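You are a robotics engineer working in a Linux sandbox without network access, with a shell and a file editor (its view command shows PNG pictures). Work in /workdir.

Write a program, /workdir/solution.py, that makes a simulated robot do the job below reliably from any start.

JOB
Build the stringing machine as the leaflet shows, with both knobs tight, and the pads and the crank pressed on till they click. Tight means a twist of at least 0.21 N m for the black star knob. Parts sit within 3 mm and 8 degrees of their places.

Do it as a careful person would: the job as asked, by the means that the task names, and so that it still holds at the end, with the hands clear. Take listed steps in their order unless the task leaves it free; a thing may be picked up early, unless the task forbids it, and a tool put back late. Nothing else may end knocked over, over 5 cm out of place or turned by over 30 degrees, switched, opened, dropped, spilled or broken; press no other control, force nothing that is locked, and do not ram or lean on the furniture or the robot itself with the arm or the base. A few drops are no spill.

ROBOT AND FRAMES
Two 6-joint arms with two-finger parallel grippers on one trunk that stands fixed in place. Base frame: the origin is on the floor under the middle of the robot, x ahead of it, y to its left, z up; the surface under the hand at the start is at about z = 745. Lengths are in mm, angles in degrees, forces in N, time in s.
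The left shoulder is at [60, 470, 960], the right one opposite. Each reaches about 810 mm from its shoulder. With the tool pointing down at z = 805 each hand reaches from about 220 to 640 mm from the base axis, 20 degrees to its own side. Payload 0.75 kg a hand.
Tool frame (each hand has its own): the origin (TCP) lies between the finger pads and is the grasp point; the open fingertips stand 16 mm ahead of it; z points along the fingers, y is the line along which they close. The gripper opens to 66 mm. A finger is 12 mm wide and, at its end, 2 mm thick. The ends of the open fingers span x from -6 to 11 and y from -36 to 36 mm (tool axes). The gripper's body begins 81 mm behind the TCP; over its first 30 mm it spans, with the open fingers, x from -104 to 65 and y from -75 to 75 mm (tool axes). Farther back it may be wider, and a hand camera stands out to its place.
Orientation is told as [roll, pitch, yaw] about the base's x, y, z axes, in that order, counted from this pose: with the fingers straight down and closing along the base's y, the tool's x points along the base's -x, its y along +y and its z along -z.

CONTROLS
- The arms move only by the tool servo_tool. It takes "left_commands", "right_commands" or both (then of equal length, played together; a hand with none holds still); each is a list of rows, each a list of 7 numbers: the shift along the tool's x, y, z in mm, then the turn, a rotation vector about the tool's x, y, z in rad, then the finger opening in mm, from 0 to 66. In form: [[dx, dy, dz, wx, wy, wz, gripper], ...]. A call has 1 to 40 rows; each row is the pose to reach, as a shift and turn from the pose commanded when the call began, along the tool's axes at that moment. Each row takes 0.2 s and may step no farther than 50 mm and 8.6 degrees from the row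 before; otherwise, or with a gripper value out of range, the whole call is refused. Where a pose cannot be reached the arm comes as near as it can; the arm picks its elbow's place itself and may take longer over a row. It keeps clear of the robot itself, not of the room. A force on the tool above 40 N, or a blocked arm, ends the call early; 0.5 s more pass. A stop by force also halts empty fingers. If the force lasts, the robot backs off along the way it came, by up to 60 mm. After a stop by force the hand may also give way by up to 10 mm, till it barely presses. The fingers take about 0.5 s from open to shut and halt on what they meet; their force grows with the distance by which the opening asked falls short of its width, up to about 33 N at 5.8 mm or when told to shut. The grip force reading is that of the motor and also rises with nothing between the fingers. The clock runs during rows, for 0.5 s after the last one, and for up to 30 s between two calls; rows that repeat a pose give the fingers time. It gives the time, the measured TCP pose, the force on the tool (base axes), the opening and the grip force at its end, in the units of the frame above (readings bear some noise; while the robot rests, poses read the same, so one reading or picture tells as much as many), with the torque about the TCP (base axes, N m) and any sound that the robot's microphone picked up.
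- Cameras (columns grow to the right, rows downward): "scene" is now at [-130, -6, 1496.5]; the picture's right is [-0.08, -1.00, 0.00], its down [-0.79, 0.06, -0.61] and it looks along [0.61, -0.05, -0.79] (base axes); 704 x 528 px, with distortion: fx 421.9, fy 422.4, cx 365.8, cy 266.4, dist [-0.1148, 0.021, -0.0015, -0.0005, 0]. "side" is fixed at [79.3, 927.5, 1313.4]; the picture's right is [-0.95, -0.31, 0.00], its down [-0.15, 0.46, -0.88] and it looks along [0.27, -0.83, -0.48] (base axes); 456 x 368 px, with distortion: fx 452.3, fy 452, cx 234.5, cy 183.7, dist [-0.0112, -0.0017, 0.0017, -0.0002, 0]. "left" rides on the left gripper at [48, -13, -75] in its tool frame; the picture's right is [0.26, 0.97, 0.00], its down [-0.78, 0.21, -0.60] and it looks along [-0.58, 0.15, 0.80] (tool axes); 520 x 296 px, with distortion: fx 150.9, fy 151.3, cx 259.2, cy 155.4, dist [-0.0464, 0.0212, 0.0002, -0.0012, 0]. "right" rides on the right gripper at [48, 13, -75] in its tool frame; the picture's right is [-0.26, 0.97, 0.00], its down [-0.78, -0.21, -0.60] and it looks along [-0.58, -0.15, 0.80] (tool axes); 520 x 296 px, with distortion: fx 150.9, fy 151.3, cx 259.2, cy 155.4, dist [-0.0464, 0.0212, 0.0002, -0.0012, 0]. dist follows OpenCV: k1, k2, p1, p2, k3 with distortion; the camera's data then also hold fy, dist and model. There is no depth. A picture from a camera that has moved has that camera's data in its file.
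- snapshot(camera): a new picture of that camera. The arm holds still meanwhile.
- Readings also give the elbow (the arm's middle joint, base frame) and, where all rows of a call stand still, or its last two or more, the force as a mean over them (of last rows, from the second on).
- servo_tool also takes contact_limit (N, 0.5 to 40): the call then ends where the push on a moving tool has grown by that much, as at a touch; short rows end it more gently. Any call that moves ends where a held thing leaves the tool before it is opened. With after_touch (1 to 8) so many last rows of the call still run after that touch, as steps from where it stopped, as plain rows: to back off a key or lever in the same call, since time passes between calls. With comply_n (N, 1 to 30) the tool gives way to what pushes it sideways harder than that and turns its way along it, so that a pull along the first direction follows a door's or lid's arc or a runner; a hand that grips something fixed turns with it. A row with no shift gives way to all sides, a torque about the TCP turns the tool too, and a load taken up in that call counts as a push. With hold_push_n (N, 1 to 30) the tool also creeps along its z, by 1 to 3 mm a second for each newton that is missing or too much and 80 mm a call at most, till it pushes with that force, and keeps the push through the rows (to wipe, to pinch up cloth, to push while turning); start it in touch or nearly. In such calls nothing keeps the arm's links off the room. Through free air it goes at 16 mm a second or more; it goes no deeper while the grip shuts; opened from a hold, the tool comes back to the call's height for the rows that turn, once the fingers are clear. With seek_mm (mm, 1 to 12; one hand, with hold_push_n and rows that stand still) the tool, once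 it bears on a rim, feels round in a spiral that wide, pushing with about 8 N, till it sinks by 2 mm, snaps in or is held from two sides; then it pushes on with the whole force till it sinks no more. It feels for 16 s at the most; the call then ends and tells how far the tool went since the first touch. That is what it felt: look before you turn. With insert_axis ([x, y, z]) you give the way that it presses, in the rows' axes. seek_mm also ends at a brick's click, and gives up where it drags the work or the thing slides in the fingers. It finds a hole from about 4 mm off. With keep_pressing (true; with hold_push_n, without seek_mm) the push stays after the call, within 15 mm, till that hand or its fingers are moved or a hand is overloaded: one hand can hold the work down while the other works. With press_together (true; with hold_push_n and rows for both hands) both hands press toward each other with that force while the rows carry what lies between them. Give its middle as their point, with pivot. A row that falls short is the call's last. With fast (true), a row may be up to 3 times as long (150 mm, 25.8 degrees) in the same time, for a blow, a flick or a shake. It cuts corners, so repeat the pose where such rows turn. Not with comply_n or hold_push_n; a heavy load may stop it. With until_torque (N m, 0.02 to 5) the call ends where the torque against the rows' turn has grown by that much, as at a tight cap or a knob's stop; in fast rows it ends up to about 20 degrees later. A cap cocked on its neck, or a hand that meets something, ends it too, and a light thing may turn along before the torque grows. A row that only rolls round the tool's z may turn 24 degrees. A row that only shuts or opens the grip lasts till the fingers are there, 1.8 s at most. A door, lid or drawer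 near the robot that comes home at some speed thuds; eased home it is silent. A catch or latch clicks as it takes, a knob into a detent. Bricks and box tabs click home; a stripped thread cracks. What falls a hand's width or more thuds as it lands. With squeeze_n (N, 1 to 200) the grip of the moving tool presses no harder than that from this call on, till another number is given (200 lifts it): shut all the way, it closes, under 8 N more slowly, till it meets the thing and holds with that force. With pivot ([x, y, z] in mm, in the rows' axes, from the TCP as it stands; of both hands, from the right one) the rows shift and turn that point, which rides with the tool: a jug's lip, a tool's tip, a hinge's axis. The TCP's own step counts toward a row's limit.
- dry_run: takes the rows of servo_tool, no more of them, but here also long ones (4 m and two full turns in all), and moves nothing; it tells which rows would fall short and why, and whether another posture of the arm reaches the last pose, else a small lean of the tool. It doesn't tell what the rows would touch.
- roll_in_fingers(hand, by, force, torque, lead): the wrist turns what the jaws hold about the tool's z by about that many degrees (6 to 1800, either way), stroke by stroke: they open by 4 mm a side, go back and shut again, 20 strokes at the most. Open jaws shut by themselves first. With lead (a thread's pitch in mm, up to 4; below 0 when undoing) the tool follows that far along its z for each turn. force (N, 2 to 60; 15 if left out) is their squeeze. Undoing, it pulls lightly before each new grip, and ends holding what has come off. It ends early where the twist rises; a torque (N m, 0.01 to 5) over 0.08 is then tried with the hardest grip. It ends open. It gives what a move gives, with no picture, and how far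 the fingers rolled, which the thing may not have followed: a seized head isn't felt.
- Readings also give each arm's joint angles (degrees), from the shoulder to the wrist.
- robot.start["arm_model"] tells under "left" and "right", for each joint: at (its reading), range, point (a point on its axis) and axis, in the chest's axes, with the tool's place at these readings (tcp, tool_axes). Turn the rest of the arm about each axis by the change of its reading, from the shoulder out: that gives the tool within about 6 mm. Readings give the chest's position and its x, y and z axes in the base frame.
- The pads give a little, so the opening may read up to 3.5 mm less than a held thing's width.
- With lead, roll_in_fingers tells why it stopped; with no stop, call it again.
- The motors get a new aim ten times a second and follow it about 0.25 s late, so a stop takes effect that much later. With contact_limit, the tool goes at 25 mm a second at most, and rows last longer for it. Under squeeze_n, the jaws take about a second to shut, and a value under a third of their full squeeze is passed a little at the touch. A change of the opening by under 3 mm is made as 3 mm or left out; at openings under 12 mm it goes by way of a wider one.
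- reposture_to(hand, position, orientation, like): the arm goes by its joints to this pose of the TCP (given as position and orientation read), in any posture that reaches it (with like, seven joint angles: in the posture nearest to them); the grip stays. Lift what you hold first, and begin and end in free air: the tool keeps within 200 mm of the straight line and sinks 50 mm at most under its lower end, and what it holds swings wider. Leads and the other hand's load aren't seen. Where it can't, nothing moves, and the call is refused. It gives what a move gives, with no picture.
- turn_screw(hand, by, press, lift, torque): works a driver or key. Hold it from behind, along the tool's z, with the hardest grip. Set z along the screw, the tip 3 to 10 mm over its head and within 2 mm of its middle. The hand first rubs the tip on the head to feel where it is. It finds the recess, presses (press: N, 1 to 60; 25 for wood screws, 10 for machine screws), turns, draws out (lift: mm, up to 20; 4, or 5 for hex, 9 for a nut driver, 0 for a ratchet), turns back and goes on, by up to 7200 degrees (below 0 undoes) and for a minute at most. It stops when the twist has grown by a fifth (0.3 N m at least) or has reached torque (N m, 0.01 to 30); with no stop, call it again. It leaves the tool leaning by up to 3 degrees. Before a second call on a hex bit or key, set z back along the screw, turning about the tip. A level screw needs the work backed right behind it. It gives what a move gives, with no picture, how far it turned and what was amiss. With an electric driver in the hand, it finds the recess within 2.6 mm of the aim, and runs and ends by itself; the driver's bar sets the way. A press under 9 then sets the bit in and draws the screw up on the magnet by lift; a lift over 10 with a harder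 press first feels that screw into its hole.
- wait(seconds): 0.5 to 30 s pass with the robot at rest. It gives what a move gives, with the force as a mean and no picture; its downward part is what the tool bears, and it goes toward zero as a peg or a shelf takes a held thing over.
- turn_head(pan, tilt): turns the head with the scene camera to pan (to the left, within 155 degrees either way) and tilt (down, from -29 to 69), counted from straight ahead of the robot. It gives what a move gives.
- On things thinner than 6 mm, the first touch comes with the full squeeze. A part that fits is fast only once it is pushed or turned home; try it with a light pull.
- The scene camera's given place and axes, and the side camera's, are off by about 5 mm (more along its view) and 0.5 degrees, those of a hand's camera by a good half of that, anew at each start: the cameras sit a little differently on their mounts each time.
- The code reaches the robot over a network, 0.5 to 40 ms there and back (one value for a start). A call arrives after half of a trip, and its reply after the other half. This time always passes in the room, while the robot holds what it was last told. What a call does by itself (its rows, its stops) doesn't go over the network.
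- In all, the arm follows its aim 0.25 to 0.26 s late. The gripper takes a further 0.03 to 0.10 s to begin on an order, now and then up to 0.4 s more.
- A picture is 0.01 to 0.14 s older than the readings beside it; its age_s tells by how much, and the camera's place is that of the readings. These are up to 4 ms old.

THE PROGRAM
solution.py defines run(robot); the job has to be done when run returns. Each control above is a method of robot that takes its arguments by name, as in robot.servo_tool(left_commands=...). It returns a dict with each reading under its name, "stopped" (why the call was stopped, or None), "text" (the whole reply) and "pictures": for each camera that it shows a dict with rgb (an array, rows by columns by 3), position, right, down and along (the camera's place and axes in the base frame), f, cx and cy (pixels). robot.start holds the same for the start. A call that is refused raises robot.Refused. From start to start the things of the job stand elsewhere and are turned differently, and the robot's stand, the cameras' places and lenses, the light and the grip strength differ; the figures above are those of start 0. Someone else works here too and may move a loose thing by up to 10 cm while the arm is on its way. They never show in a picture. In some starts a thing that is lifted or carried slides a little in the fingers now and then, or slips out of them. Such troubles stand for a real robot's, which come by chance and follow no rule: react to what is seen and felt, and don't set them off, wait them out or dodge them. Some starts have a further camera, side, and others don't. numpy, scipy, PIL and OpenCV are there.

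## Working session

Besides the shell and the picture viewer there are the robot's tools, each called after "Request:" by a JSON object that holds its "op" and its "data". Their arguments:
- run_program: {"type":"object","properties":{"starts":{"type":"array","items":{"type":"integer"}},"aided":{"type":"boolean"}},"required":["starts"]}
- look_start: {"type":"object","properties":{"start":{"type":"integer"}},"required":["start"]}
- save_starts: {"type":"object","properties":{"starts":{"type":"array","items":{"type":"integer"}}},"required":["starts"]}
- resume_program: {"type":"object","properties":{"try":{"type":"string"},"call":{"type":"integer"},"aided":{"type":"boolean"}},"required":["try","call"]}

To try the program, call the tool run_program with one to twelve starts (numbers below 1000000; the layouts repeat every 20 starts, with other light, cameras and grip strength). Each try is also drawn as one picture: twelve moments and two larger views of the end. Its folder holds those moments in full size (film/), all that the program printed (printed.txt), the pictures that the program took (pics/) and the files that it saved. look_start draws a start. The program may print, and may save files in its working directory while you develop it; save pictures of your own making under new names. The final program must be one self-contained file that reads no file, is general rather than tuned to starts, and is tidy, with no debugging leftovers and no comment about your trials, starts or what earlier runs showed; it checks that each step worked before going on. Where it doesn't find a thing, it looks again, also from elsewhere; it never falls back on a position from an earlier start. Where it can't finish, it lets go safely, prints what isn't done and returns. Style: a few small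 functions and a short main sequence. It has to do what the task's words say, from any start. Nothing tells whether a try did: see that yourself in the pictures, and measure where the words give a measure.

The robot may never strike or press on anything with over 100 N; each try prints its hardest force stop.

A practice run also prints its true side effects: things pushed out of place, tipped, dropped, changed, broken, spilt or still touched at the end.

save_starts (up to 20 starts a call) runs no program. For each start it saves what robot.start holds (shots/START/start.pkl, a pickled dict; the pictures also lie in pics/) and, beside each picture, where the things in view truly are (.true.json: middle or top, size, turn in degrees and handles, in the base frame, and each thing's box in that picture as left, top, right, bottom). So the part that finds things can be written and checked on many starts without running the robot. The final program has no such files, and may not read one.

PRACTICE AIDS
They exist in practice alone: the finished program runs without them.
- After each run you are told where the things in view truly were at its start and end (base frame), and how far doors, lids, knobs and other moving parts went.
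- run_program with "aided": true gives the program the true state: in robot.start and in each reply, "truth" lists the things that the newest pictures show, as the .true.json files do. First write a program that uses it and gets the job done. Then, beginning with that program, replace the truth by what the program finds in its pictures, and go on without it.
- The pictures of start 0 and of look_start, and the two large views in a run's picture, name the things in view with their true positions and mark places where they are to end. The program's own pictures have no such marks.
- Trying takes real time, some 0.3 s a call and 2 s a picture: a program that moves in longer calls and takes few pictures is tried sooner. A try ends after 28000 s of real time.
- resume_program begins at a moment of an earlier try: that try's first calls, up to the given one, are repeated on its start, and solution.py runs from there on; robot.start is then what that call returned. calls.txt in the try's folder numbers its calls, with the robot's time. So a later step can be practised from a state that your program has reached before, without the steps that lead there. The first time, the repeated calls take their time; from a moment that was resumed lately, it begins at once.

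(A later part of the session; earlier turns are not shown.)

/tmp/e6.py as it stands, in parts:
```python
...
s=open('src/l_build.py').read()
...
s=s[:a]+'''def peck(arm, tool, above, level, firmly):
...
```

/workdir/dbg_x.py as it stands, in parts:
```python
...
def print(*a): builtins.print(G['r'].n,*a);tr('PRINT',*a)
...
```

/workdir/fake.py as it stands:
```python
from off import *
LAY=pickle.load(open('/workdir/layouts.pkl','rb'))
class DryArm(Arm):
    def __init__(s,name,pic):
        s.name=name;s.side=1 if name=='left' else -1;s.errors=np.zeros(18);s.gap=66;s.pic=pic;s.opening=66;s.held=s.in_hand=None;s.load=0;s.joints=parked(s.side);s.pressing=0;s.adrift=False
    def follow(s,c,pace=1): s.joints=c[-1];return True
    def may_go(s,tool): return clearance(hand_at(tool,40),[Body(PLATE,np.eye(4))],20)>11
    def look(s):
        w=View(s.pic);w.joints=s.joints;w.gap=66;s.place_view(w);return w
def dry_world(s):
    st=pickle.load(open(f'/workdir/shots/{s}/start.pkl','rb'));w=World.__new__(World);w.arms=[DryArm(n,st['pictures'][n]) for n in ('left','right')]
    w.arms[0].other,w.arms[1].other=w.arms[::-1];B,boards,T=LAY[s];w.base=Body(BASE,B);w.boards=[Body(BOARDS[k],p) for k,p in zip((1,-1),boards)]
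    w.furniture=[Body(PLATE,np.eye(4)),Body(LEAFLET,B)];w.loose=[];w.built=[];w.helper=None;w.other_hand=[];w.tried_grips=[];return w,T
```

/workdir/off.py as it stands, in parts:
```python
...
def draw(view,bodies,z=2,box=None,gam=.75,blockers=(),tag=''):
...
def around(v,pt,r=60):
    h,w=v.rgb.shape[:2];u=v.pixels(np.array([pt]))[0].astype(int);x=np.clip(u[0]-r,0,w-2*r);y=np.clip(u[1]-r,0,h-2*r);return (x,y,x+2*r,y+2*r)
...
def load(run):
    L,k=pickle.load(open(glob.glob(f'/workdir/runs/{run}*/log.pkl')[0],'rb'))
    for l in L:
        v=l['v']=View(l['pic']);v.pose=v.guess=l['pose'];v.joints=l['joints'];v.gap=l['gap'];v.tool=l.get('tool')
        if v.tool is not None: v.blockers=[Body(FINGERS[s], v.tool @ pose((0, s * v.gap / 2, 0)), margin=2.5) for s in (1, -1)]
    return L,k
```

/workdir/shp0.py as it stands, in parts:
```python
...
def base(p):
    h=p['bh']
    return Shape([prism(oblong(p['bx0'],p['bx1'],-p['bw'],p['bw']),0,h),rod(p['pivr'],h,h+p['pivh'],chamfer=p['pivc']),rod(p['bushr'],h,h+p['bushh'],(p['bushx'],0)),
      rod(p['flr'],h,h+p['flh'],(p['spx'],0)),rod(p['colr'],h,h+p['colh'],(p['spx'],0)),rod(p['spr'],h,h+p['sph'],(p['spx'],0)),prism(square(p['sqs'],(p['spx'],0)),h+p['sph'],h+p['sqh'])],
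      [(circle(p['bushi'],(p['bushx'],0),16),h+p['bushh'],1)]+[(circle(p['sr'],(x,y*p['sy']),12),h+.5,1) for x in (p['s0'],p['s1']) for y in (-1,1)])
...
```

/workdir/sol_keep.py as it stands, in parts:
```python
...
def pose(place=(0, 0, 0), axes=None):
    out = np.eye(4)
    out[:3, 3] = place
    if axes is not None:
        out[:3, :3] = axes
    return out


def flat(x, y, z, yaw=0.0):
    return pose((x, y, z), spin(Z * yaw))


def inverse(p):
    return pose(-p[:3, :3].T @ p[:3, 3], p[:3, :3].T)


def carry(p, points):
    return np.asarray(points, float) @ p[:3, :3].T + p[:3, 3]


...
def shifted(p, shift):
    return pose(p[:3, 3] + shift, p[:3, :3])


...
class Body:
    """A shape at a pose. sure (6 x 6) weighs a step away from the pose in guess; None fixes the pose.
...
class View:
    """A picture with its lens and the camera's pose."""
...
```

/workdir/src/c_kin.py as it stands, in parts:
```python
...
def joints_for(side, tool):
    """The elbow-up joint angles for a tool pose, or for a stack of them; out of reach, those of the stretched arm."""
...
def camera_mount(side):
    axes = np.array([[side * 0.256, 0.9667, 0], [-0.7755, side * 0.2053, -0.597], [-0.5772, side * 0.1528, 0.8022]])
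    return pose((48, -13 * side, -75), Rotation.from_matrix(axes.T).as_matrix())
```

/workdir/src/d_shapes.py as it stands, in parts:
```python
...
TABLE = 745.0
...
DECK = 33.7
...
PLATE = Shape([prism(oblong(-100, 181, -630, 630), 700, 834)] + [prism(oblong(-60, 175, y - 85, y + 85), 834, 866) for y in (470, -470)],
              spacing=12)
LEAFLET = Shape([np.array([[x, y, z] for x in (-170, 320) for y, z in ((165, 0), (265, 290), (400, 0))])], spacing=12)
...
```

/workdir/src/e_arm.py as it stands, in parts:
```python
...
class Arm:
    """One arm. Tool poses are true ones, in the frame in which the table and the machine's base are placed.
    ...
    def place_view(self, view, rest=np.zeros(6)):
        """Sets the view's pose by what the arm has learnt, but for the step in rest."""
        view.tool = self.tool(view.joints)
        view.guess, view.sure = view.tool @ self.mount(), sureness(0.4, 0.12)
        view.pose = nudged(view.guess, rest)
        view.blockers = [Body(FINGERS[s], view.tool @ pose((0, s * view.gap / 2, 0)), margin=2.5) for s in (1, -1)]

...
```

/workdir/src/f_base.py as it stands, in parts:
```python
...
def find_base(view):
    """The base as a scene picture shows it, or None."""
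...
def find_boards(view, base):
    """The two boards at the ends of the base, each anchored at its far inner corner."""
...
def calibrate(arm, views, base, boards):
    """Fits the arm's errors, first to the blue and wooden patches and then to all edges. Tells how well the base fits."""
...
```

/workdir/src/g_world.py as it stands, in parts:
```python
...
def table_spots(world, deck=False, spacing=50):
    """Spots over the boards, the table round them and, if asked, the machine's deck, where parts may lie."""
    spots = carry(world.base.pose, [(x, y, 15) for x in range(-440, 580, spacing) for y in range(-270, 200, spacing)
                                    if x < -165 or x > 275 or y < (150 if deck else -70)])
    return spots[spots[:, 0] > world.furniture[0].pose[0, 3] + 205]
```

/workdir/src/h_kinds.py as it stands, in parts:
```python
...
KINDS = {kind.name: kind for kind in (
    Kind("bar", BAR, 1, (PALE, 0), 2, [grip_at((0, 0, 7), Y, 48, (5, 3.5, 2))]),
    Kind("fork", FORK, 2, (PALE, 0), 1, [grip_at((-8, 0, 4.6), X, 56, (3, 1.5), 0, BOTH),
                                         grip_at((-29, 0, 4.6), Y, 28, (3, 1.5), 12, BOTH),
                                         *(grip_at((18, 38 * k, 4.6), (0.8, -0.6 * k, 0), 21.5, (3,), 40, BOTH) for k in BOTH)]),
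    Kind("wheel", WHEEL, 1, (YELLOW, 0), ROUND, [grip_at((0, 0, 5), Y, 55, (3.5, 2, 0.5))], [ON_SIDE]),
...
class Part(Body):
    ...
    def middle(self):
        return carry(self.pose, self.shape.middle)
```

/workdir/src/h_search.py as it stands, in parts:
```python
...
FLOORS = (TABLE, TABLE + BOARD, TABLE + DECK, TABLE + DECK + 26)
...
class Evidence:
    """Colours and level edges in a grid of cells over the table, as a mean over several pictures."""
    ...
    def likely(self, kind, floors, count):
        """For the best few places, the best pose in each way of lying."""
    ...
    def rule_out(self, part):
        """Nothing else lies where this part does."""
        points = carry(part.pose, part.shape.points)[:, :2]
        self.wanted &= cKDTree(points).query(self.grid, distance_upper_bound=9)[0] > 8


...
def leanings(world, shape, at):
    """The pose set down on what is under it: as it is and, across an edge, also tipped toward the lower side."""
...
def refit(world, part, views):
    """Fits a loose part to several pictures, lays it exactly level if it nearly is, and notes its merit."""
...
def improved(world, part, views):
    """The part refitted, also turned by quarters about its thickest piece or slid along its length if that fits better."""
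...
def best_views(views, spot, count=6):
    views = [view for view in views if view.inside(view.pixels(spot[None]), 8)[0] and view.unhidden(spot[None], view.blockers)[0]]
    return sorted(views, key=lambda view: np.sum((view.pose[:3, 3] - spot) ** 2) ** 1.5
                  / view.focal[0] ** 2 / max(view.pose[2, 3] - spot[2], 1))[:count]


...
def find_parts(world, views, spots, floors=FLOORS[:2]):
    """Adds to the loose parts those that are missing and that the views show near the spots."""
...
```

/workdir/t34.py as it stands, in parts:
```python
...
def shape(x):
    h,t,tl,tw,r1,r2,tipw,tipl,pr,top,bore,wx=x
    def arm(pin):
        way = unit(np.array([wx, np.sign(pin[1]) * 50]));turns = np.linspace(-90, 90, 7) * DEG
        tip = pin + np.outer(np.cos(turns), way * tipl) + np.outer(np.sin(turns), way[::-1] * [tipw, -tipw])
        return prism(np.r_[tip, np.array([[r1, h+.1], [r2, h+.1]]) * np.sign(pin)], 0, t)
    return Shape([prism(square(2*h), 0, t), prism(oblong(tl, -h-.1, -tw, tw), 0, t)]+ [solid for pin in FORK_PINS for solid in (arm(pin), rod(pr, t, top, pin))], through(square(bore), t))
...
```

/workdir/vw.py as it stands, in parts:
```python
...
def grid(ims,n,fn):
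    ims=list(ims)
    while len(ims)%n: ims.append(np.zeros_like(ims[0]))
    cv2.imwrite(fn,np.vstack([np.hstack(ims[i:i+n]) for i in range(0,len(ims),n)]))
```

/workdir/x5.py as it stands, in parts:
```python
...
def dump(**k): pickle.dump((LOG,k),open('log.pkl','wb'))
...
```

```bash
cd /workdir && ls runs/062_start209 runs/062_start209/pics | head -150 | tr '\n' ' '; cat runs/062_start209/printed.txt | head -30; sed -n 1,238p src/e_arm.py
```

```text
runs/062_start209: calls.txt film film.png pics printed.txt solution.py  runs/062_start209/pics: 000_left.json 000_left.png 000_right.json 000_right.png 000_scene.json 000_scene.png 000_side.json 000_side.png 005_scene.json 005_scene.png 008_left.json 008_left.png 011_left.json 011_left.png 014_left.json 014_left.png 016_left.json 016_left.png 019_left.json 019_left.png 022_left.json 022_left.png 026_left.json 026_left.png 029_left.json 029_left.png 031_left.json 031_left.png 034_left.json 034_left.png 038_right.json 038_right.png 041_right.json 041_right.png 044_right.json 044_right.png 047_right.json 047_right.png 049_right.json 049_right.png 052_right.json 052_right.png 055_right.json 055_right.png 057_right.json 057_right.png 060_right.json 060_right.png 062_right.json 062_right.png 066_left.json 066_left.png 070_left.json 070_left.png 072_left.json 072_left.png 075_left.json 075_left.png 078_left.json 078_left.png 082_right.json 082_right.png 084_right.json 084_right.png 087_right.json 087_right.png 089_right.json 089_right.png 093_left.json 093_left.png 101_left.json 101_left.png 110_left.json 110_left.png 113_left.json 113_left.png 116_left.json 116_left.png 123_left.json 123_left.png 135_left.json 135_left.png 138_left.json 138_left.png 140_left.json 140_left.png 142_left.json 142_left.png 145_left.json 145_left.png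 147_left.json 147_left.png 149_left.json 149_left.png 157_left.json 157_left.png 166_left.json 166_left.png 173_left.json 173_left.png 175_left.json 175_left.png 178_left.json 178_left.png 181_left.json 181_left.png 190_left.json 190_left.png 196_right.json 196_right.png 200_left.json 200_left.png 202_left.json 202_left.png 205_left.json 205_left.png 207_left.json 207_left.png 209_left.json 209_left.png 211_left.json 211_left.png 214_left.json 214_left.png 216_left.json 216_left.png 218_left.json 218_left.png 220_left.json 220_left.png 226_right.json 226_right.png 231_left.json 231_left.png 233_left.json 233_left.png 235_left.json 235_left.png 237_left.json 237_left.png 239_left.json trying again: the fingers closed to 0 mm on the pin
trying again: the pin is no longer where it was
trying again: the pin is no longer where it was
trying again: the pin is no longer where it was
trying again: the pin is no longer where it was
trying again: the pin is no longer where it was
trying again: the pin is no longer where it was
trying again: the pin is no longer where it was
trying again: the pin is no longer where it was
trying again: the pin is no longer where it was
trying again: the pin is no longer where it was
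trying again: the pin is no longer where it was
trying again: the pin is no longer where it was
trying again: the pin is no longer where it was
not done: pin, tower, tower, fork, fork, knob, knob, pad, pad, pad, pad, wheel, drum, crank


# ---------------------------------------------------------------- an arm that learns its own errors

OPEN = 66.0
FRICTION = np.array([0.3, 0.22, 0.2, 0.11, 0.1, 0.3]) * DEG
STIFFNESS = np.array([75, 220, 210, 55, 92, 55])
ERROR_SPREADS = np.r_[[2.5 * DEG] * 6, 9, 9, 7, [0.5 * DEG] * 3, [2.5] * 3, [0.4 * DEG] * 3]


class Setback(Exception):
    """A step did not work out and has to be tried anew."""


def hand_at(tool, opening):
    return [Body(HOUSING, tool)] + [Body(FINGERS[s], tool @ pose((0, s * opening / 2, 0))) for s in (1, -1)]


def sag(side, joints, load=0.0):
    """How far the soft joints give way under the arm's own weight and a load in N."""
    tool, axes, points = chain(side, joints)
    out = (points - points[0])[:, :2] @ [np.cos(joints[0]), -side * np.sin(joints[0])]
    torques = (np.cross(tool[:3, 3] - points, -Z * load) * axes).sum(1) / 1000
    return np.array([0, out[4] / 400, (out[4] - out[2]) / 545, 0, 0, 0]) * DEG + torques / STIFFNESS


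class Arm:
    """One arm. Tool poses are true ones, in the frame in which the table and the machine's base are placed.

    errors holds the joints' offsets, the step of the arm's foot and the step of the camera on its mount.
    """

    def __init__(self, robot, name):
        self.robot, self.name, self.side = robot, name, 1 if name == "left" else -1
        self.errors = np.zeros(18)
        self.opening, self.way, self.trim = OPEN, np.ones(6), np.zeros(6)
        self.held, self.as_taken, self.in_hand, self.width, self.load, self.other = None, None, None, 0.0, 0.0, None
        self.pressing, self.adrift, self.clicked = 0.0, False, False
        self.note(robot.start)
        self.aim = self.joints
        camera = chain(self.side, self.joints)[0] @ camera_mount(self.side)
        self.picture_offset = np.array(robot.start["pictures"][name]["position"]) - camera[:3, 3]

    def note(self, reply):
        self.reply = reply
        self.joints = joints_for(self.side, pose_as_read(self.reading("position"), self.reading("orientation")))
        self.gap = self.reading("finger_gap")
        self.clicked |= bool(re.search("heard:.*(snap|click)", reply["text"]))

    def reading(self, what):
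        return self.reply[f"{self.name}_{what}"]

    def foot(self):
        place = pose(shoulder(self.side))
        return nudged(place, self.errors[6:12]) @ inverse(place)

    def mount(self):
        return nudged(camera_mount(self.side), self.errors[12:])

    def tool(self, joints=None):
        return self.foot() @ chain(self.side, (self.joints if joints is None else joints) + self.errors[:6])[0]

    def joints_to(self, tool):
        return joints_for(self.side, inverse(self.foot()) @ tool) - self.errors[:6]

    def camera_steps(self, joints):
        """The camera's pose, and its step (6 x 18) for each of the errors."""
        tool = self.tool(joints)
        camera = tool @ self.mount()
        foot = levered(camera[:3, 3] - shoulder(self.side))
        turns = joint_steps(self.side, joints + self.errors[:6], camera[:3, 3] - self.errors[6:9])
        return camera, np.c_[turns, foot, np.kron(np.eye(2), tool[:3, :3])]

    def look(self):
        view = View(self.robot.snapshot(camera=self.name)["pictures"][self.name])
        view.joints = joints_for(self.side, shifted(view.told, -self.picture_offset) @ inverse(camera_mount(self.side)))
        view.gap = self.gap
        self.place_view(view)
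        return view

    def place_view(self, view, rest=np.zeros(6)):
        """Sets the view's pose by what the arm has learnt, but for the step in rest."""
        view.tool = self.tool(view.joints)
        view.guess, view.sure = view.tool @ self.mount(), sureness(0.4, 0.12)
        view.pose = nudged(view.guess, rest)
        view.blockers = [Body(FINGERS[s], view.tool @ pose((0, s * view.gap / 2, 0)), margin=2.5) for s in (1, -1)]

    def correct(self, step, views):
        self.errors = self.errors + step
        for view in views:
            self.place_view(view, gap_between(view.pose, view.guess))

    def send(self, aims, **options):
        """Commands the joint angles in aims one after the other, with rows put in where a step is too long."""
        path = [self.aim]
        for aim in aims:
            step = gap_between(chain(self.side, aim)[0], chain(self.side, path[-1])[0])
            count = int(max(np.linalg.norm(step[:3]) / 44, np.linalg.norm(step[3:]) / (8 * DEG))) + 1
            path += list(np.linspace(path[-1], aim, count + 1)[1:])
        for first in range(1, len(path), 40):
            stopped = self.play(path[first:first + 40], options)
            if stopped:
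                break
        if self.held and self.gap < self.width - 6:
            name, self.held, self.load = self.held.kind.name, None, 0.0
            raise Setback(f"the {name} slipped out of the {self.name} hand")
        return not stopped

    def rows_to(self, tools):
        steps = [inverse(chain(self.side, self.aim)[0]) @ tool for tool in tools]
        return {f"{self.name}_commands": [[*map(float, np.r_[step[:3, 3], spin_of(step), self.opening])] for step in steps]}

    def may_go(self, tool):
        """Whether the robot lets the hand come this near to its own body."""
        tool = shifted(chain(self.side, self.joints_to(tool))[0], -2 * (X + Z))
        return (clearance(hand_at(tool, OPEN), [Body(PLATE, np.eye(4))], 45) >= 45
                or "no clear posture" not in self.robot.dry_run(**self.rows_to([tool]))["text"])

    def play(self, aims, options):
        """One call of servo_tool. A stop takes the commands of both arms back to where the arms are."""
        reply = self.robot.servo_tool(**self.rows_to([chain(self.side, aim)[0] for aim in aims]), **options)
        self.aim = aims[-1]
        for arm in (self, self.other):
            arm.note(reply)
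            if reply["stopped"]:
                arm.lose_track()
        astray = abs(self.aim - self.joints).max() > 10 * DEG
        if astray or "hold_push_n" in options:
            self.lose_track()
        if reply["stopped"] and self.other.pressing and not self.pressing:
            self.other.bear_down(self.other.pressing)
            self.note(reply)
        return reply["stopped"] or astray

    def aims_for(self, path):
        """Commands that lead the joints along the path in spite of sag and friction."""
        aims, last = [], self.joints
        self.way[1] *= not self.overtaxed(self.tool())
        for joints in path:
            moving = abs(joints - last) > 0.2 * DEG
            self.way, last = np.where(moving, np.sign(joints - last), self.way), np.where(moving, joints, last)
            give = sag(self.side, joints, self.load)
            aims.append(joints - give + self.trim + (FRICTION + 0.42 * abs(give)) * self.way)
        return aims

    def follow(self, corners, pace=1.0):
        """Goes through the joint angles in corners, gently at both ends. False if it was stopped."""
        corners = np.array([self.joints, *corners])
        lengths = [max(abs(b - a).max() / (6 * DEG), abs(b - a).sum() / (7 * DEG),
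                       np.linalg.norm(gap_between(self.tool(b), self.tool(a))[:3]) / 32, 1e-3)
                   for a, b in zip(corners, corners[1:])]
        marks = np.r_[0, np.cumsum(lengths)] / pace
        count = int(np.ceil(marks[-1])) + 2
        speeds = np.minimum(1, np.minimum(np.arange(count) + 1, count - np.arange(count)) / 2.5)
        times = np.cumsum(speeds) / speeds.sum() * marks[-1]
        return self.send(self.aims_for(np.array([np.interp(times, marks, column) for column in corners.T]).T))

    def overtaxed(self, tool):
        """Whether the shoulder is too weak to lift the load from this pose."""
        return self.load > 0 and self.reach(tool) > 585

    def tipped(self, tool, most):
        """The pose, tipped inward about the held part by as many degrees as it takes for the shoulder not to rise."""
        pivot = pose((tool @ self.in_hand)[:3, 3])
        axis = unit(np.cross(Z, pivot[:3, 3] - shoulder(self.side)))
        tools = np.array([pivot @ pose(axes=spin(axis * tip * DEG)) @ inverse(pivot) @ tool for tip in np.arange(0, most, 0.1)])
        return tools[abs(self.joints_to(tools)[:, 1] - self.joints[1]).argmin()]

    def sparing(self, tool):
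        return self.tipped(tool, 9) if self.overtaxed(tool) and self.overtaxed(self.tool()) else tool

    def draw_in(self):
        """Brings the load up and nearer by the elbow and the wrist alone, to where the shoulder can set it level again."""
        here = self.tool()
        inward = (self.reach(here) - 560) * unit((shoulder(self.side) - here[:3, 3]) * (1 - Z))
        self.follow([self.joints_to(self.tipped(shifted(here, step), 45)) for step in (Z * 55, Z * 75 + inward)], 0.5)
        self.follow([self.joints_to(shifted(here, Z * 75 + inward))], 0.5)

    def slide_to(self, tool, pace=0.4):
        """Moves the tool in a straight line."""
        here = self.tool()
        step = gap_between(self.sparing(tool), here)
        count = int(np.linalg.norm(step[:3]) / 25) + 1
        return self.follow([self.joints_to(nudged(here, step * (k + 1) / count)) for k in range(count)], pace)

    def settle(self, tool, within=1.0):
        """Backs off a little and comes again from above till the tool rests at the pose. Tells if it got near."""
        way = np.where(self.joints_to(tool) - self.joints_to(shifted(tool, Z * 10)) < -0.05 * DEG, -1, 1)
        way[1] *= not self.overtaxed(tool)
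        for count, gain in enumerate((0, 0.7, 0.5, 0.4, 0.3, 0.3, 0.3, 0.3, 0.3)):
            if self.miss(tool) < within * (1 + count / 10):
                break
            goal = self.joints_to(self.sparing(tool))
            error = goal - self.joints
            trim = self.trim + error * np.where((abs(error) > 0.6 * DEG) & (gain > 0), 0.8, gain)
            self.trim = np.clip(trim, -1.5 * DEG, 1.5 * DEG)
            self.send(self.aims_for([goal - way * DEG * back for back in (0.7, 0.7, 0.45, 0.2, 0.0)]))
        return self.miss(tool) < 2.5

    def miss(self, tool):
        """How far the tool is off the pose, counting mostly what lies sideways."""
        return np.linalg.norm(gap_between(self.tool(), self.sparing(tool)) * [1, 1, 0.3, 35, 35, 35])

    def reach(self, at):
        """How far out from the shoulder the pose is."""
        return np.linalg.norm((at[:3, 3] - shoulder(self.side))[:2])

    def above(self, tool):
        """How far the tool is over the pose."""
        return self.tool()[2, 3] - tool[2, 3]

    def jump_to(self, joints):
        """Goes by the joints in free air, which also makes the commanded pose known again."""
        aim = joints - sag(self.side, joints, self.load)
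        tool = chain(self.side, aim)[0]
        turns = Rotation.from_matrix(tool[:3, :3] @ POINTING_DOWN).as_euler("xyz", degrees=True)
        try:
            self.note(self.robot.reposture_to(hand=self.name, position=tool[:3, 3].tolist(), orientation=turns.tolist(),
                                              like=np.insert(aim / DEG, 2, 0).tolist()))
            self.aim, self.trim, self.adrift = aim, np.zeros(6), False
        except self.robot.Refused:
            self.lose_track()

    def lose_track(self):
        """Takes the commanded pose to be where the arm is."""
        self.aim, self.trim, self.adrift = self.joints - sag(self.side, self.joints, self.load), np.zeros(6), True

    def fingers_to(self, opening):
        self.opening = opening
        self.send([self.aim] * 2)

    def bear_down(self, force):
        """From a touch, builds up a straight downward push with the spring of the joints."""
        steps = [sag(self.side, self.joints, share * force) - sag(self.side, self.joints) for share in (0.2, 0.45, 0.7, 0.9, 1, 1)]
        return self.send([self.aim + step for step in steps])

    def seek(self, force, width=4):
        return self.send([self.aim] * 3, hold_push_n=force, seek_mm=width, insert_axis=(-self.tool()[2, :3]).tolist())
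```

```bash
cd /workdir && cat lib.py | head -30; cat mont.py; cat runs/062_start209/pics/173_left.json; sed -n 165,220p runs/062_start209/calls.txt | cut -c1-200
```

```text
import glob,os
for _f in sorted(glob.glob('/workdir/src/*.py')): exec(compile(open(_f).read(),_f,'exec'))
import pickle,time
np.set_printoptions(precision=2,suppress=True,linewidth=170)
import sys,cv2,numpy as np
d=sys.argv[1];names=sys.argv[2:];ims=[]
for n in names:
    import glob
    f=glob.glob(f'/workdir/runs/{d}/pics/{n}_*.png')[0];im=cv2.imread(f);im=cv2.resize(im,(520,296));cv2.putText(im,f.split('/')[-1],(4,14),0,.5,(0,255,255),1);ims.append(im)
while len(ims)%3: ims.append(np.zeros_like(ims[0]))
cv2.imwrite('v/mont.png',np.vstack([np.hstack(ims[i:i+3]) for i in range(0,len(ims),3)]))
{"position": [426.0, 401.7, 930.9], "right": [-0.8878, 0.4597, 0.0232], "down": [0.3787, 0.7009, 0.6044], "along": [0.2616, 0.5453, -0.7963], "f": 150.9, "cx": 259.2, "cy": 155.4, "fy": 151.3, "dist": [-0.0464, 0.0212, 0.0002, -0.0012, 0], "model": "radial", "age_s": 0.081}165 491.4 s servo_tool
166 491.4 s snapshot
167 493.5 s servo_tool
168 493.5 s snapshot
169 496.6 s servo_tool
170 496.6 s snapshot
171 500.8 s servo_tool
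172 500.8 s snapshot
173 507.1 s servo_tool
174 507.1 s snapshot
175 513.1 s servo_tool
176 513.1 s snapshot
177 523.3 s servo_tool
178 523.3 s snapshot
179 528.0 s servo_tool
180 528.1 s snapshot
181 535.9 s servo_tool
182 535.9 s snapshot
183 543.6 s servo_tool
184 543.6 s snapshot
185 552.3 s servo_tool
186 553.2 s servo_tool
187 561.9 s servo_tool
188 565.0 s servo_tool
189 565.0 s snapshot
190 578.5 s servo_tool
191 582.0 s servo_tool
192 586.6 s servo_tool
193 586.6 s snapshot
194 588.7 s servo_tool
195 588.7 s snapshot
196 591.9 s servo_tool
197 591.9 s snapshot
198 593.8 s servo_tool
199 593.8 s snapshot
200 601.0 s servo_tool
201 601.1 s snapshot
202 609.5 s servo_tool
203 609.5 s snapshot
204 619.0 s servo_tool
205 619.0 s snapshot
206 622.4 s servo_tool
207 622.4 s snapshot
208 629.4 s servo_tool
209 629.4 s snapshot
210 638.7 s servo_tool
211 639.9 s servo_tool
212 639.9 s snapshot
213 648.6 s servo_tool
214 650.5 s servo_tool
215 659.2 s servo_tool
216 662.3 s servo_tool
217 662.3 s snapshot
218 675.6 s servo_tool
219 679.1 s servo_tool
220 683.5 s servo_tool
```

Request:
{"op": "save_starts", "data": {"starts": [209,210]}}

```text
shots/209: start.pkl, pics/000_scene.true.json, pics/000_right.true.json, pics/000_left.true.json, pics/000_side.true.json
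shots/210: start.pkl, pics/000_scene.true.json, pics/000_right.true.json, pics/000_left.true.json, pics/000_side.true.json
```

```bash
cd /workdir && cat > rp.py <<'EOF'
from fake import *
import json,sys
def pic(f):
    p=json.load(open(f[:-4]+'.json'));return dict(p,rgb=cv2.imread(f)[:,:,::-1].copy())
class Rob:
    def __init__(s,start): s.start=start
def replay(run,start):
    d=f'/workdir/runs/{run}_start{start}/pics/'
    st=pickle.load(open(f'/workdir/shots/{start}/start.pkl','rb'));st.setdefault('text','')
    real=[Arm(Rob(st),n) for n in ('left','right')]
    w,_=dry_world(0);w.tried=[];w.last_seen=None
    sc=View(pic(sorted(glob.glob(d+'*_scene.png'))[1]));w.base=None;w.base=find_base(sc);w.boards=find_boards(sc,w.base)
    V={}
    for a,r in zip(w.arms,real):
        fs=sorted(glob.glob(d+f'*_{a.name}.png'))[1:]
        for f in fs:
            v=View(pic(f));v.joints=joints_for(a.side,shifted(v.told,-r.picture_offset)@inverse(camera_mount(a.side)));v.gap=66;v.arm=a;v.n=int(os.path.basename(f).split('_')[0]);V[v.n]=v
        mine=[v for v in V.values() if v.arm is a]
        print('cal',calibrate(a,mine[:10],w.base,w.boards))
        for v in mine[10:]: a.place_view(v)
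    for b in w.boards: b.sure=None
    foot=(w.arms[0].errors[6:9]+w.arms[1].errors[6:9])/2
    w.furniture=[Body(PLATE,pose(foot)),Body(LEAFLET,w.base.pose)]
    return w,V
EOF
cat > t49.py <<'EOF'
from rp import *
w,V=replay('062',209)
print(w.base.pose[:3,3],w.furniture[0].pose[:3,3])
views=[V[n] for n in sorted(V) if n<=89]
t=time.time();find_parts(w,views,table_spots(w));print(time.time()-t)
for p in w.loose: print(p.kind.name,p.middle().round(),p.pose[:3,2].round(2),round(p.merit,2),p.even)
pin=[p for p in w.loose if p.kind.name=='pin'][0]
ims=[]
vs=[V[n] for n in (173,175,178)]
w.loose.remove(pin)
seen=improved(w,pin,vs);print('insp',seen.middle(),seen.pose[:3,2],seen.merit,seen.even)
for v in best_views(views,pin.middle())[:4]: ims.append(draw(v,[pin],4,around(v,pin.middle(),40),tag=str(v.n)))
for v in vs+[V[181]]: ims.append(draw(v,[seen],4,around(v,pin.middle(),40),tag=str(v.n)))
for v in vs+[V[181]]: ims.append(draw(v,[],4,around(v,pin.middle(),40),tag=str(v.n)))
grid(ims,4,'v/a.png')
EOF
sleep 1; echo ok
```

```text
ok
```

```bash
cd /workdir && time python t49.py
```

```text
cal 0.7456175657501066
cal 0.6833552916962056
[477.04  75.   745.  ] [-12.45   3.22  -1.34]
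28.42545771598816
bar [336.   9. 786.] [-0.  0.  1.] 0.61 True
fork [605. 381. 765.] [ 0. -0.  1.] 0.61 True
fork [ 561. -302.  765.] [-0. -0.  1.] 0.53 True
wheel [ 361. -296.  759.] [-0.  0.  1.] 0.66 True
ring [451. 417. 760.] [-0. -0.  1.] 0.76 True
tower [288. 466. 776.] [ 0. -0.  1.] 0.76 True
tower [ 453. -403.  776.] [-0. -0.  1.] 0.67 True
drum [ 428. -274.  771.] [-0.  0.  1.] 0.72 True
crank [ 366. -379.  774.] [ 0. -0.  1.] 0.6 True
knob [ 433. -345.  765.] [-0.  0.  1.] 0.69 True
knob [286. 404. 763.] [-0.07  0.06  1.  ] 0.65 False
pin [405. 269. 755.] [-0.13  0.99 -0.  ] 0.63 True
pad [371. 363. 764.] [-0. -0.  1.] 0.77 True
pad [448. 345. 764.] [-0. -0.  1.] 0.75 True
pad [ 279. -315.  764.] [-0.  0.  1.] 0.61 True
pad [ 339. -466.  755.] [-0. -0.  1.] 0.61 True
holder [350. 325. 766.] [-0. -0.  1.] 0.71 True
insp [395.63 282.24 757.99] [0.87 0.17 0.46] 0.18602336677218398 False
real	0m36.432s
user	0m37.095s
sys	0m1.137s
```

View /workdir/v/a.png

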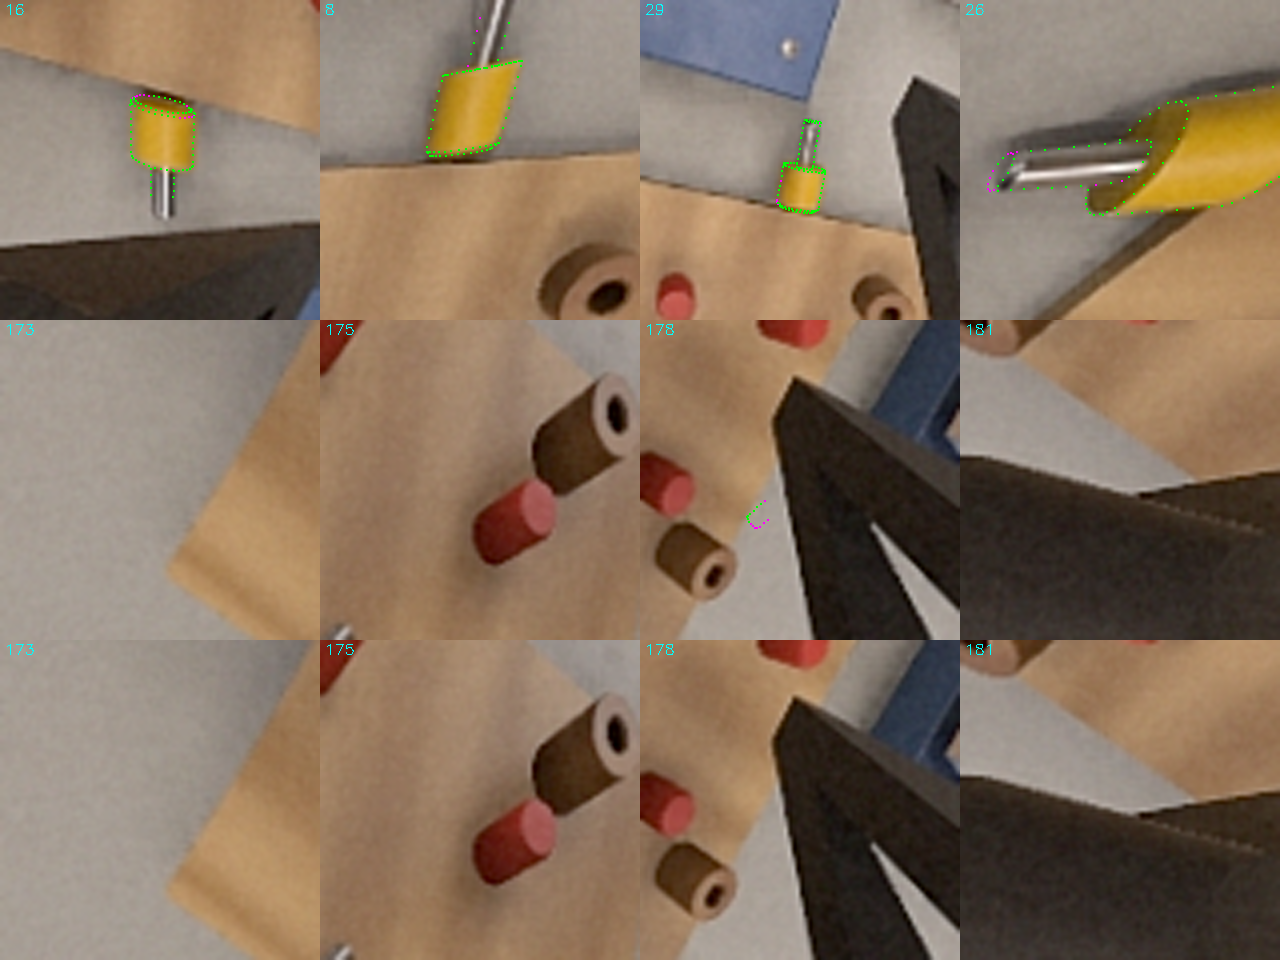

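```bash
cd /workdir && python - <<'EOF'
import json
for t in json.load(open('shots/209/pics/000_scene.true.json'))['things'] if isinstance(json.load(open('shots/209/pics/000_scene.true.json')),dict) else json.load(open('shots/209/pics/000_scene.true.json')):
    print({k:v for k,v in t.items() if k!='box'})
EOF
python mont.py 062_start209 173 175 178 181 190 200 202 205 207 209 211 214 216 218 220
```

```text
{'name': 'white bearing ring', 'centre': [460.0, 416.0, 760.0], 'size': [54.0, 54.0, 12.0], 'yaw': 72.0, 'tilt': 0, 'foot_top_z': [754.0, 766.0]}
{'name': 'turntable bar', 'centre': [345.0, 8.0, 786.0], 'size': [340.0, 48.0, 82.0], 'yaw': -96.0, 'tilt': 0, 'foot_top_z': [745.0, 827.0]}
{'name': 'yellow lock pin', 'centre': [414.0, 268.0, 755.0], 'size': [20.0, 20.0, 42.0], 'yaw': 7.0, 'tilt': 92, 'foot_top_z': [743.0, 767.0]}
{'name': 'black tower', 'centre': [297.0, 464.0, 776.0], 'size': [40.0, 40.0, 45.0], 'yaw': 99.0, 'tilt': 0, 'foot_top_z': [754.0, 799.0]}
{'name': 'support fork', 'centre': [613.0, 380.0, 765.0], 'size': [90.0, 162.0, 22.0], 'yaw': 51.0, 'tilt': 0, 'foot_top_z': [754.0, 776.0]}
{'name': 'black tower', 'centre': [461.0, -403.0, 776.0], 'size': [40.0, 40.0, 45.0], 'yaw': 15.0, 'tilt': 0, 'foot_top_z': [754.0, 799.0]}
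{'name': 'support fork', 'centre': [569.0, -302.0, 765.0], 'size': [90.0, 162.0, 22.0], 'yaw': -178.0, 'tilt': 0, 'foot_top_z': [754.0, 776.0]}
{'name': 'toothed wheel', 'centre': [369.0, -296.0, 759.0], 'size': [56.0, 56.0, 10.0], 'yaw': -176.0, 'tilt': 0, 'foot_top_z': [754.0, 764.0]}
{'name': 'green string drum', 'centre': [436.0, -274.0, 771.0], 'size': [44.0, 44.0, 34.0], 'yaw': 90.0, 'tilt': 0, 'foot_top_z': [754.0, 788.0]}
{'name': 'black star knob', 'centre': [295.0, 403.0, 765.0], 'size': [32.0, 28.0, 22.0], 'yaw': 168.0, 'tilt': 0, 'foot_top_z': [754.0, 776.0]}
{'name': 'red side pad', 'centre': [380.0, 362.0, 764.0], 'size': [18.0, 18.0, 20.0], 'yaw': -152.0, 'tilt': 0, 'foot_top_z': [754.0, 774.0]}
{'name': 'red side pad', 'centre': [457.0, 344.0, 764.0], 'size': [18.0, 18.0, 20.0], 'yaw': 139.0, 'tilt': 0, 'foot_top_z': [754.0, 774.0]}
{'name': 'black star knob', 'centre': [441.0, -345.0, 765.0], 'size': [32.0, 28.0, 22.0], 'yaw': 90.0, 'tilt': 0, 'foot_top_z': [754.0, 776.0]}
{'name': 'red side pad', 'centre': [287.0, -315.0, 764.0], 'size': [18.0, 18.0, 20.0], 'yaw': -37.0, 'tilt': 0, 'foot_top_z': [754.0, 774.0]}
{'name': 'red side pad', 'centre': [347.0, -466.0, 755.0], 'size': [18.0, 18.0, 20.0], 'yaw': 92.0, 'tilt': 0, 'foot_top_z': [745.0, 765.0]}
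{'name': 'winding crank', 'centre': [374.0, -379.0, 774.0], 'size': [71.0, 22.0, 40.0], 'yaw': -90.0, 'tilt': 0, 'foot_top_z': [754.0, 794.0]}
```

View /workdir/v/mont.png

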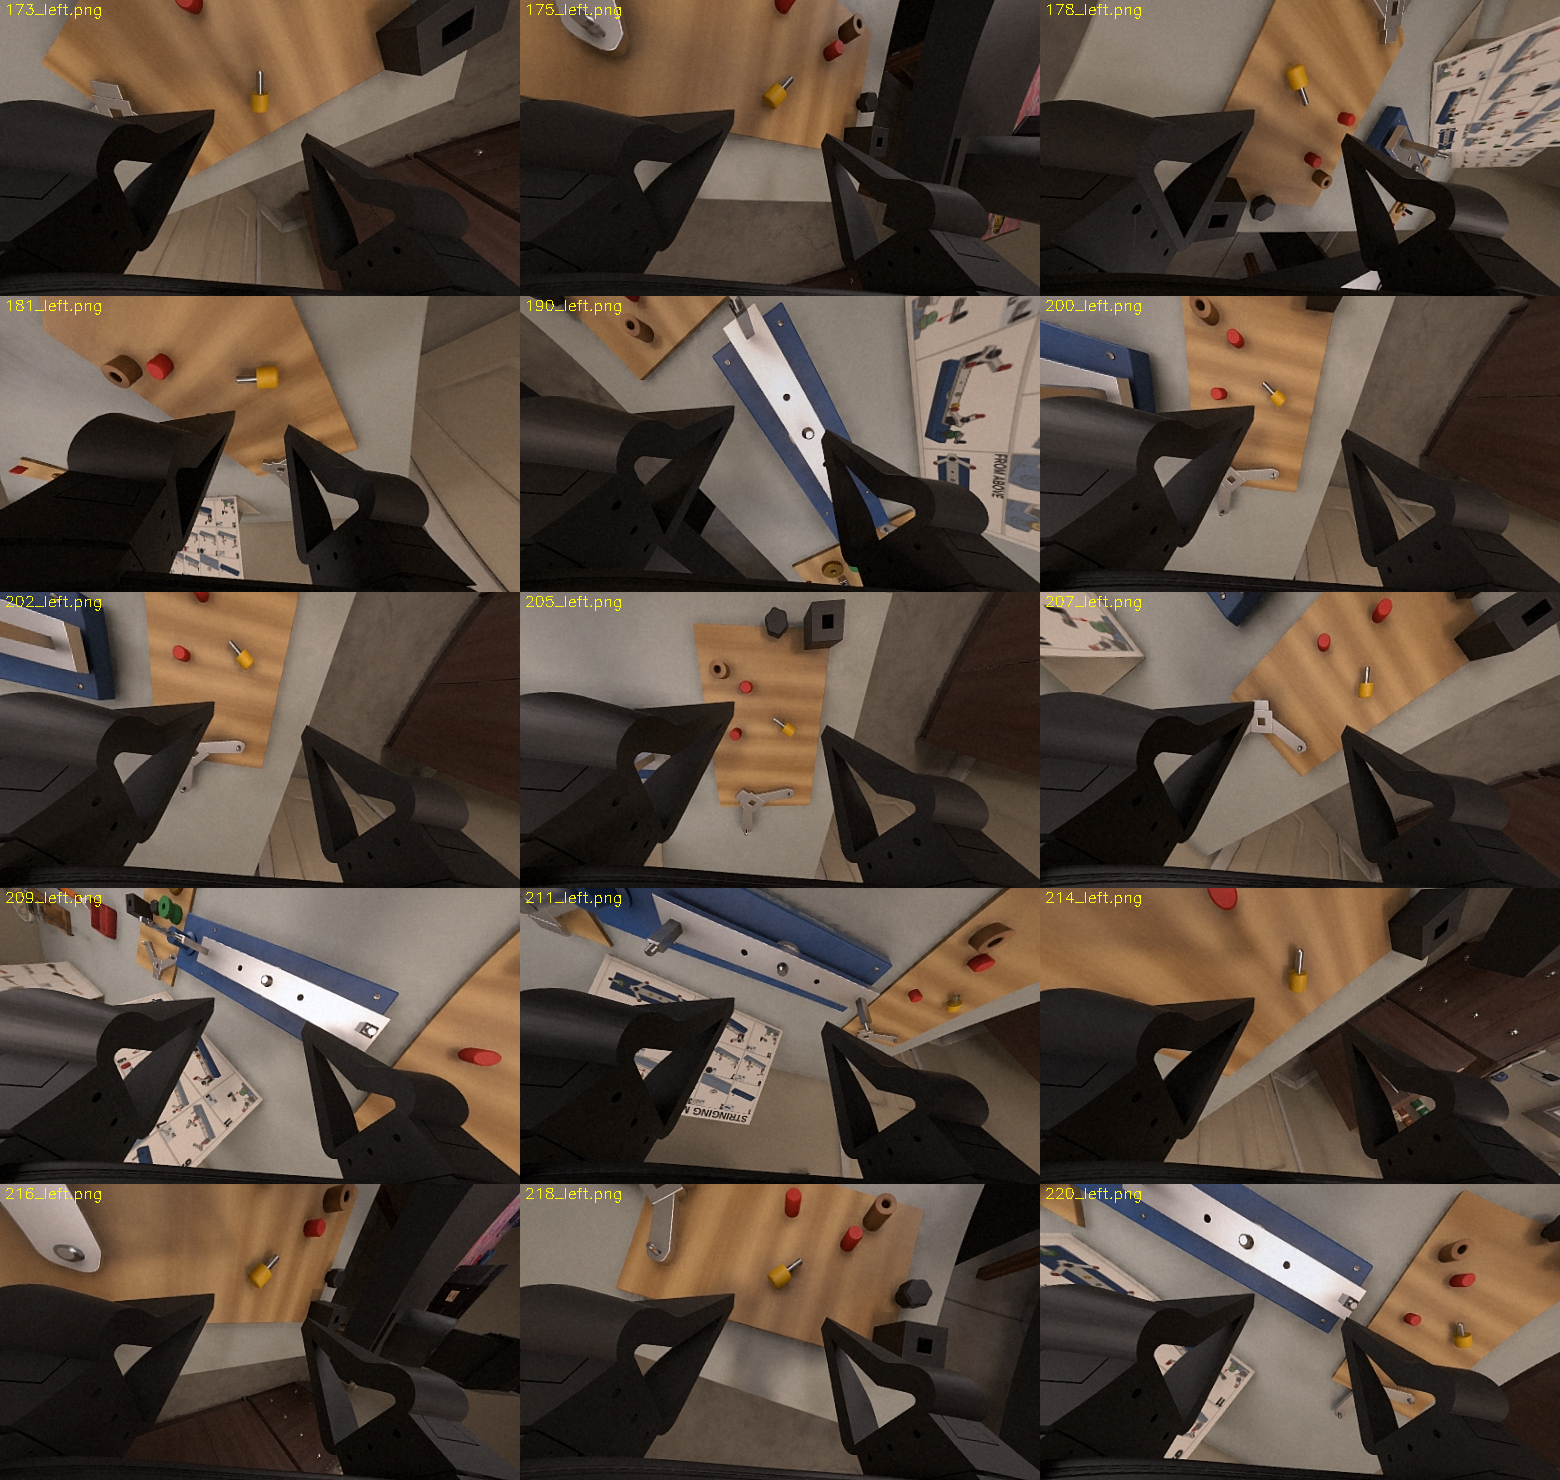

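```bash
cd /workdir && cat > t49.py <<'EOF'
from rp import *
if not os.path.exists('c209.pkl'):
    w,V=replay('062',209)
    views=[V[n] for n in sorted(V) if n<=89]
    find_parts(w,views,table_spots(w))
    pickle.dump(([(p.kind.name,p.pose,p.merit,p.even) for p in w.loose]),open('c209.pkl','wb'))
w,V=replay('062',209);w.loose=[]
for n,p,m,e in pickle.load(open('c209.pkl','rb')):
    if n not in('ring','bar','pin'): q=Part(KINDS[n],p);q.merit,q.even=m,e;w.loose.append(q)
w.built=[Part(KINDS['ring'],w.base.pose@flat(0,0,DECK)),Part(KINDS['bar'],w.base.pose@flat(0,0,DECK+12))]
true=np.array([438-8.7,425+1.5,764])
spots=table_spots(w,True);spots=spots[np.linalg.norm((spots-true)[:,:2],axis=1)<130]
views=[V[n] for n in (200,202,205,207)]
ev=Evidence(w,views,spots,max(FLOORS)-TABLE+48)
for p in w.loose: ev.rule_out(p)
kind=KINDS['pin'];ims=[]
for at in ev.likely(kind,FLOORS,3):
    seen=best_views(views,carry(at,kind.shape.middle))
    for st in leanings(w,kind.shape,at):
        p=refit(w,Part(kind,st),seen);print('cand',carry(at,kind.shape.middle).round(),at[:3,2].round(2),'->',p.middle().round(),p.pose[:3,2].round(2),round(p.merit,2),p.even)
find_parts(w,views,spots,FLOORS)
pin=w.loose.pop();print(pin.kind.name,pin.middle(),pin.pose[:3,2],pin.merit,pin.even)
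vs=[V[n] for n in (214,216,218)]
seen=improved(w,pin,vs);print('insp',seen.middle(),seen.pose[:3,2],seen.merit,seen.even)
for v in views: ims.append(draw(v,[pin],4,around(v,true,40),tag=str(v.n)))
for v in vs+[V[181]]: ims.append(draw(v,[seen],4,around(v,true,40),tag=str(v.n)))
vs=[V[n] for n in (173,175,178)]
for v in vs+[V[181]]: ims.append(draw(v,[seen],4,around(v,true,40),tag=str(v.n)))
grid(ims,4,'v/a.png')
EOF
time python t49.py
```

```text
cal 0.7456175657501066
cal 0.6833552916962056
cal 0.7456175657501066
cal 0.6833552916962056
cand [436. 435. 766.] [0. 0. 1.] -> [434. 436. 766.] [-0.  0.  1.] 0.43 True
cand [436. 435. 766.] [0. 0. 1.] -> [434. 434. 766.] [0.01 0.05 1.  ] 0.57 False
cand [427. 441. 755.] [ 0.89 -0.46  0.  ] -> [424. 441. 759.] [ 0.84 -0.53 -0.1 ] 0.43 False
cand [427. 441. 755.] [ 0.89 -0.46  0.  ] -> [425. 441. 755.] [ 0.85 -0.53  0.  ] 0.42 True
cand [433. 435. 766.] [ 0.  0. -1.] -> [434. 435. 772.] [-0.01  0.05 -1.  ] 0.49 False
cand [433. 435. 766.] [ 0.  0. -1.] -> [434. 435. 766.] [-0.  0. -1.] 0.46 True
cand [430. 438. 766.] [0. 0. 1.] -> [433. 436. 770.] [-0.01  0.02  1.  ] 0.37 False
cand [430. 438. 766.] [0. 0. 1.] -> [433. 436. 766.] [ 0.04 -0.03  1.  ] 0.52 False
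cand [427. 441. 755.] [ 0.89 -0.46  0.  ] -> [424. 441. 759.] [ 0.84 -0.53 -0.1 ] 0.43 False
cand [427. 441. 755.] [ 0.89 -0.46  0.  ] -> [425. 441. 755.] [ 0.85 -0.53  0.  ] 0.42 True
cand [430. 438. 766.] [ 0.  0. -1.] -> [434. 435. 775.] [ 0. -0. -1.] 0.46 True
cand [430. 438. 766.] [ 0.  0. -1.] -> [434. 435. 769.] [ 0.13 -0.14 -0.98] 0.48 False
cand [427. 444. 755.] [ 0.74 -0.67  0.  ] -> [425. 441. 764.] [ 0.83 -0.55 -0.  ] 0.41 True
cand [427. 444. 755.] [ 0.74 -0.67  0.  ] -> [425. 441. 755.] [ 0.85 -0.53  0.  ] 0.42 True
cand [436. 444. 766.] [ 0.  0. -1.] -> [437. 441. 771.] [ 0.04 -0.12 -0.99] 0.29 False
cand [436. 444. 766.] [ 0.  0. -1.] -> [436. 439. 767.] [ 0.   -0.18 -0.98] 0.32 False
pin [434.22 434.1  766.19] [-0.01  0.06  1.  ] 0.571130084886172 False
insp [434.7  434.92 766.26] [-0.   -0.26  0.97] 0.2838705636583942 False
real	0m44.993s
user	0m48.741s
sys	0m1.072s
```

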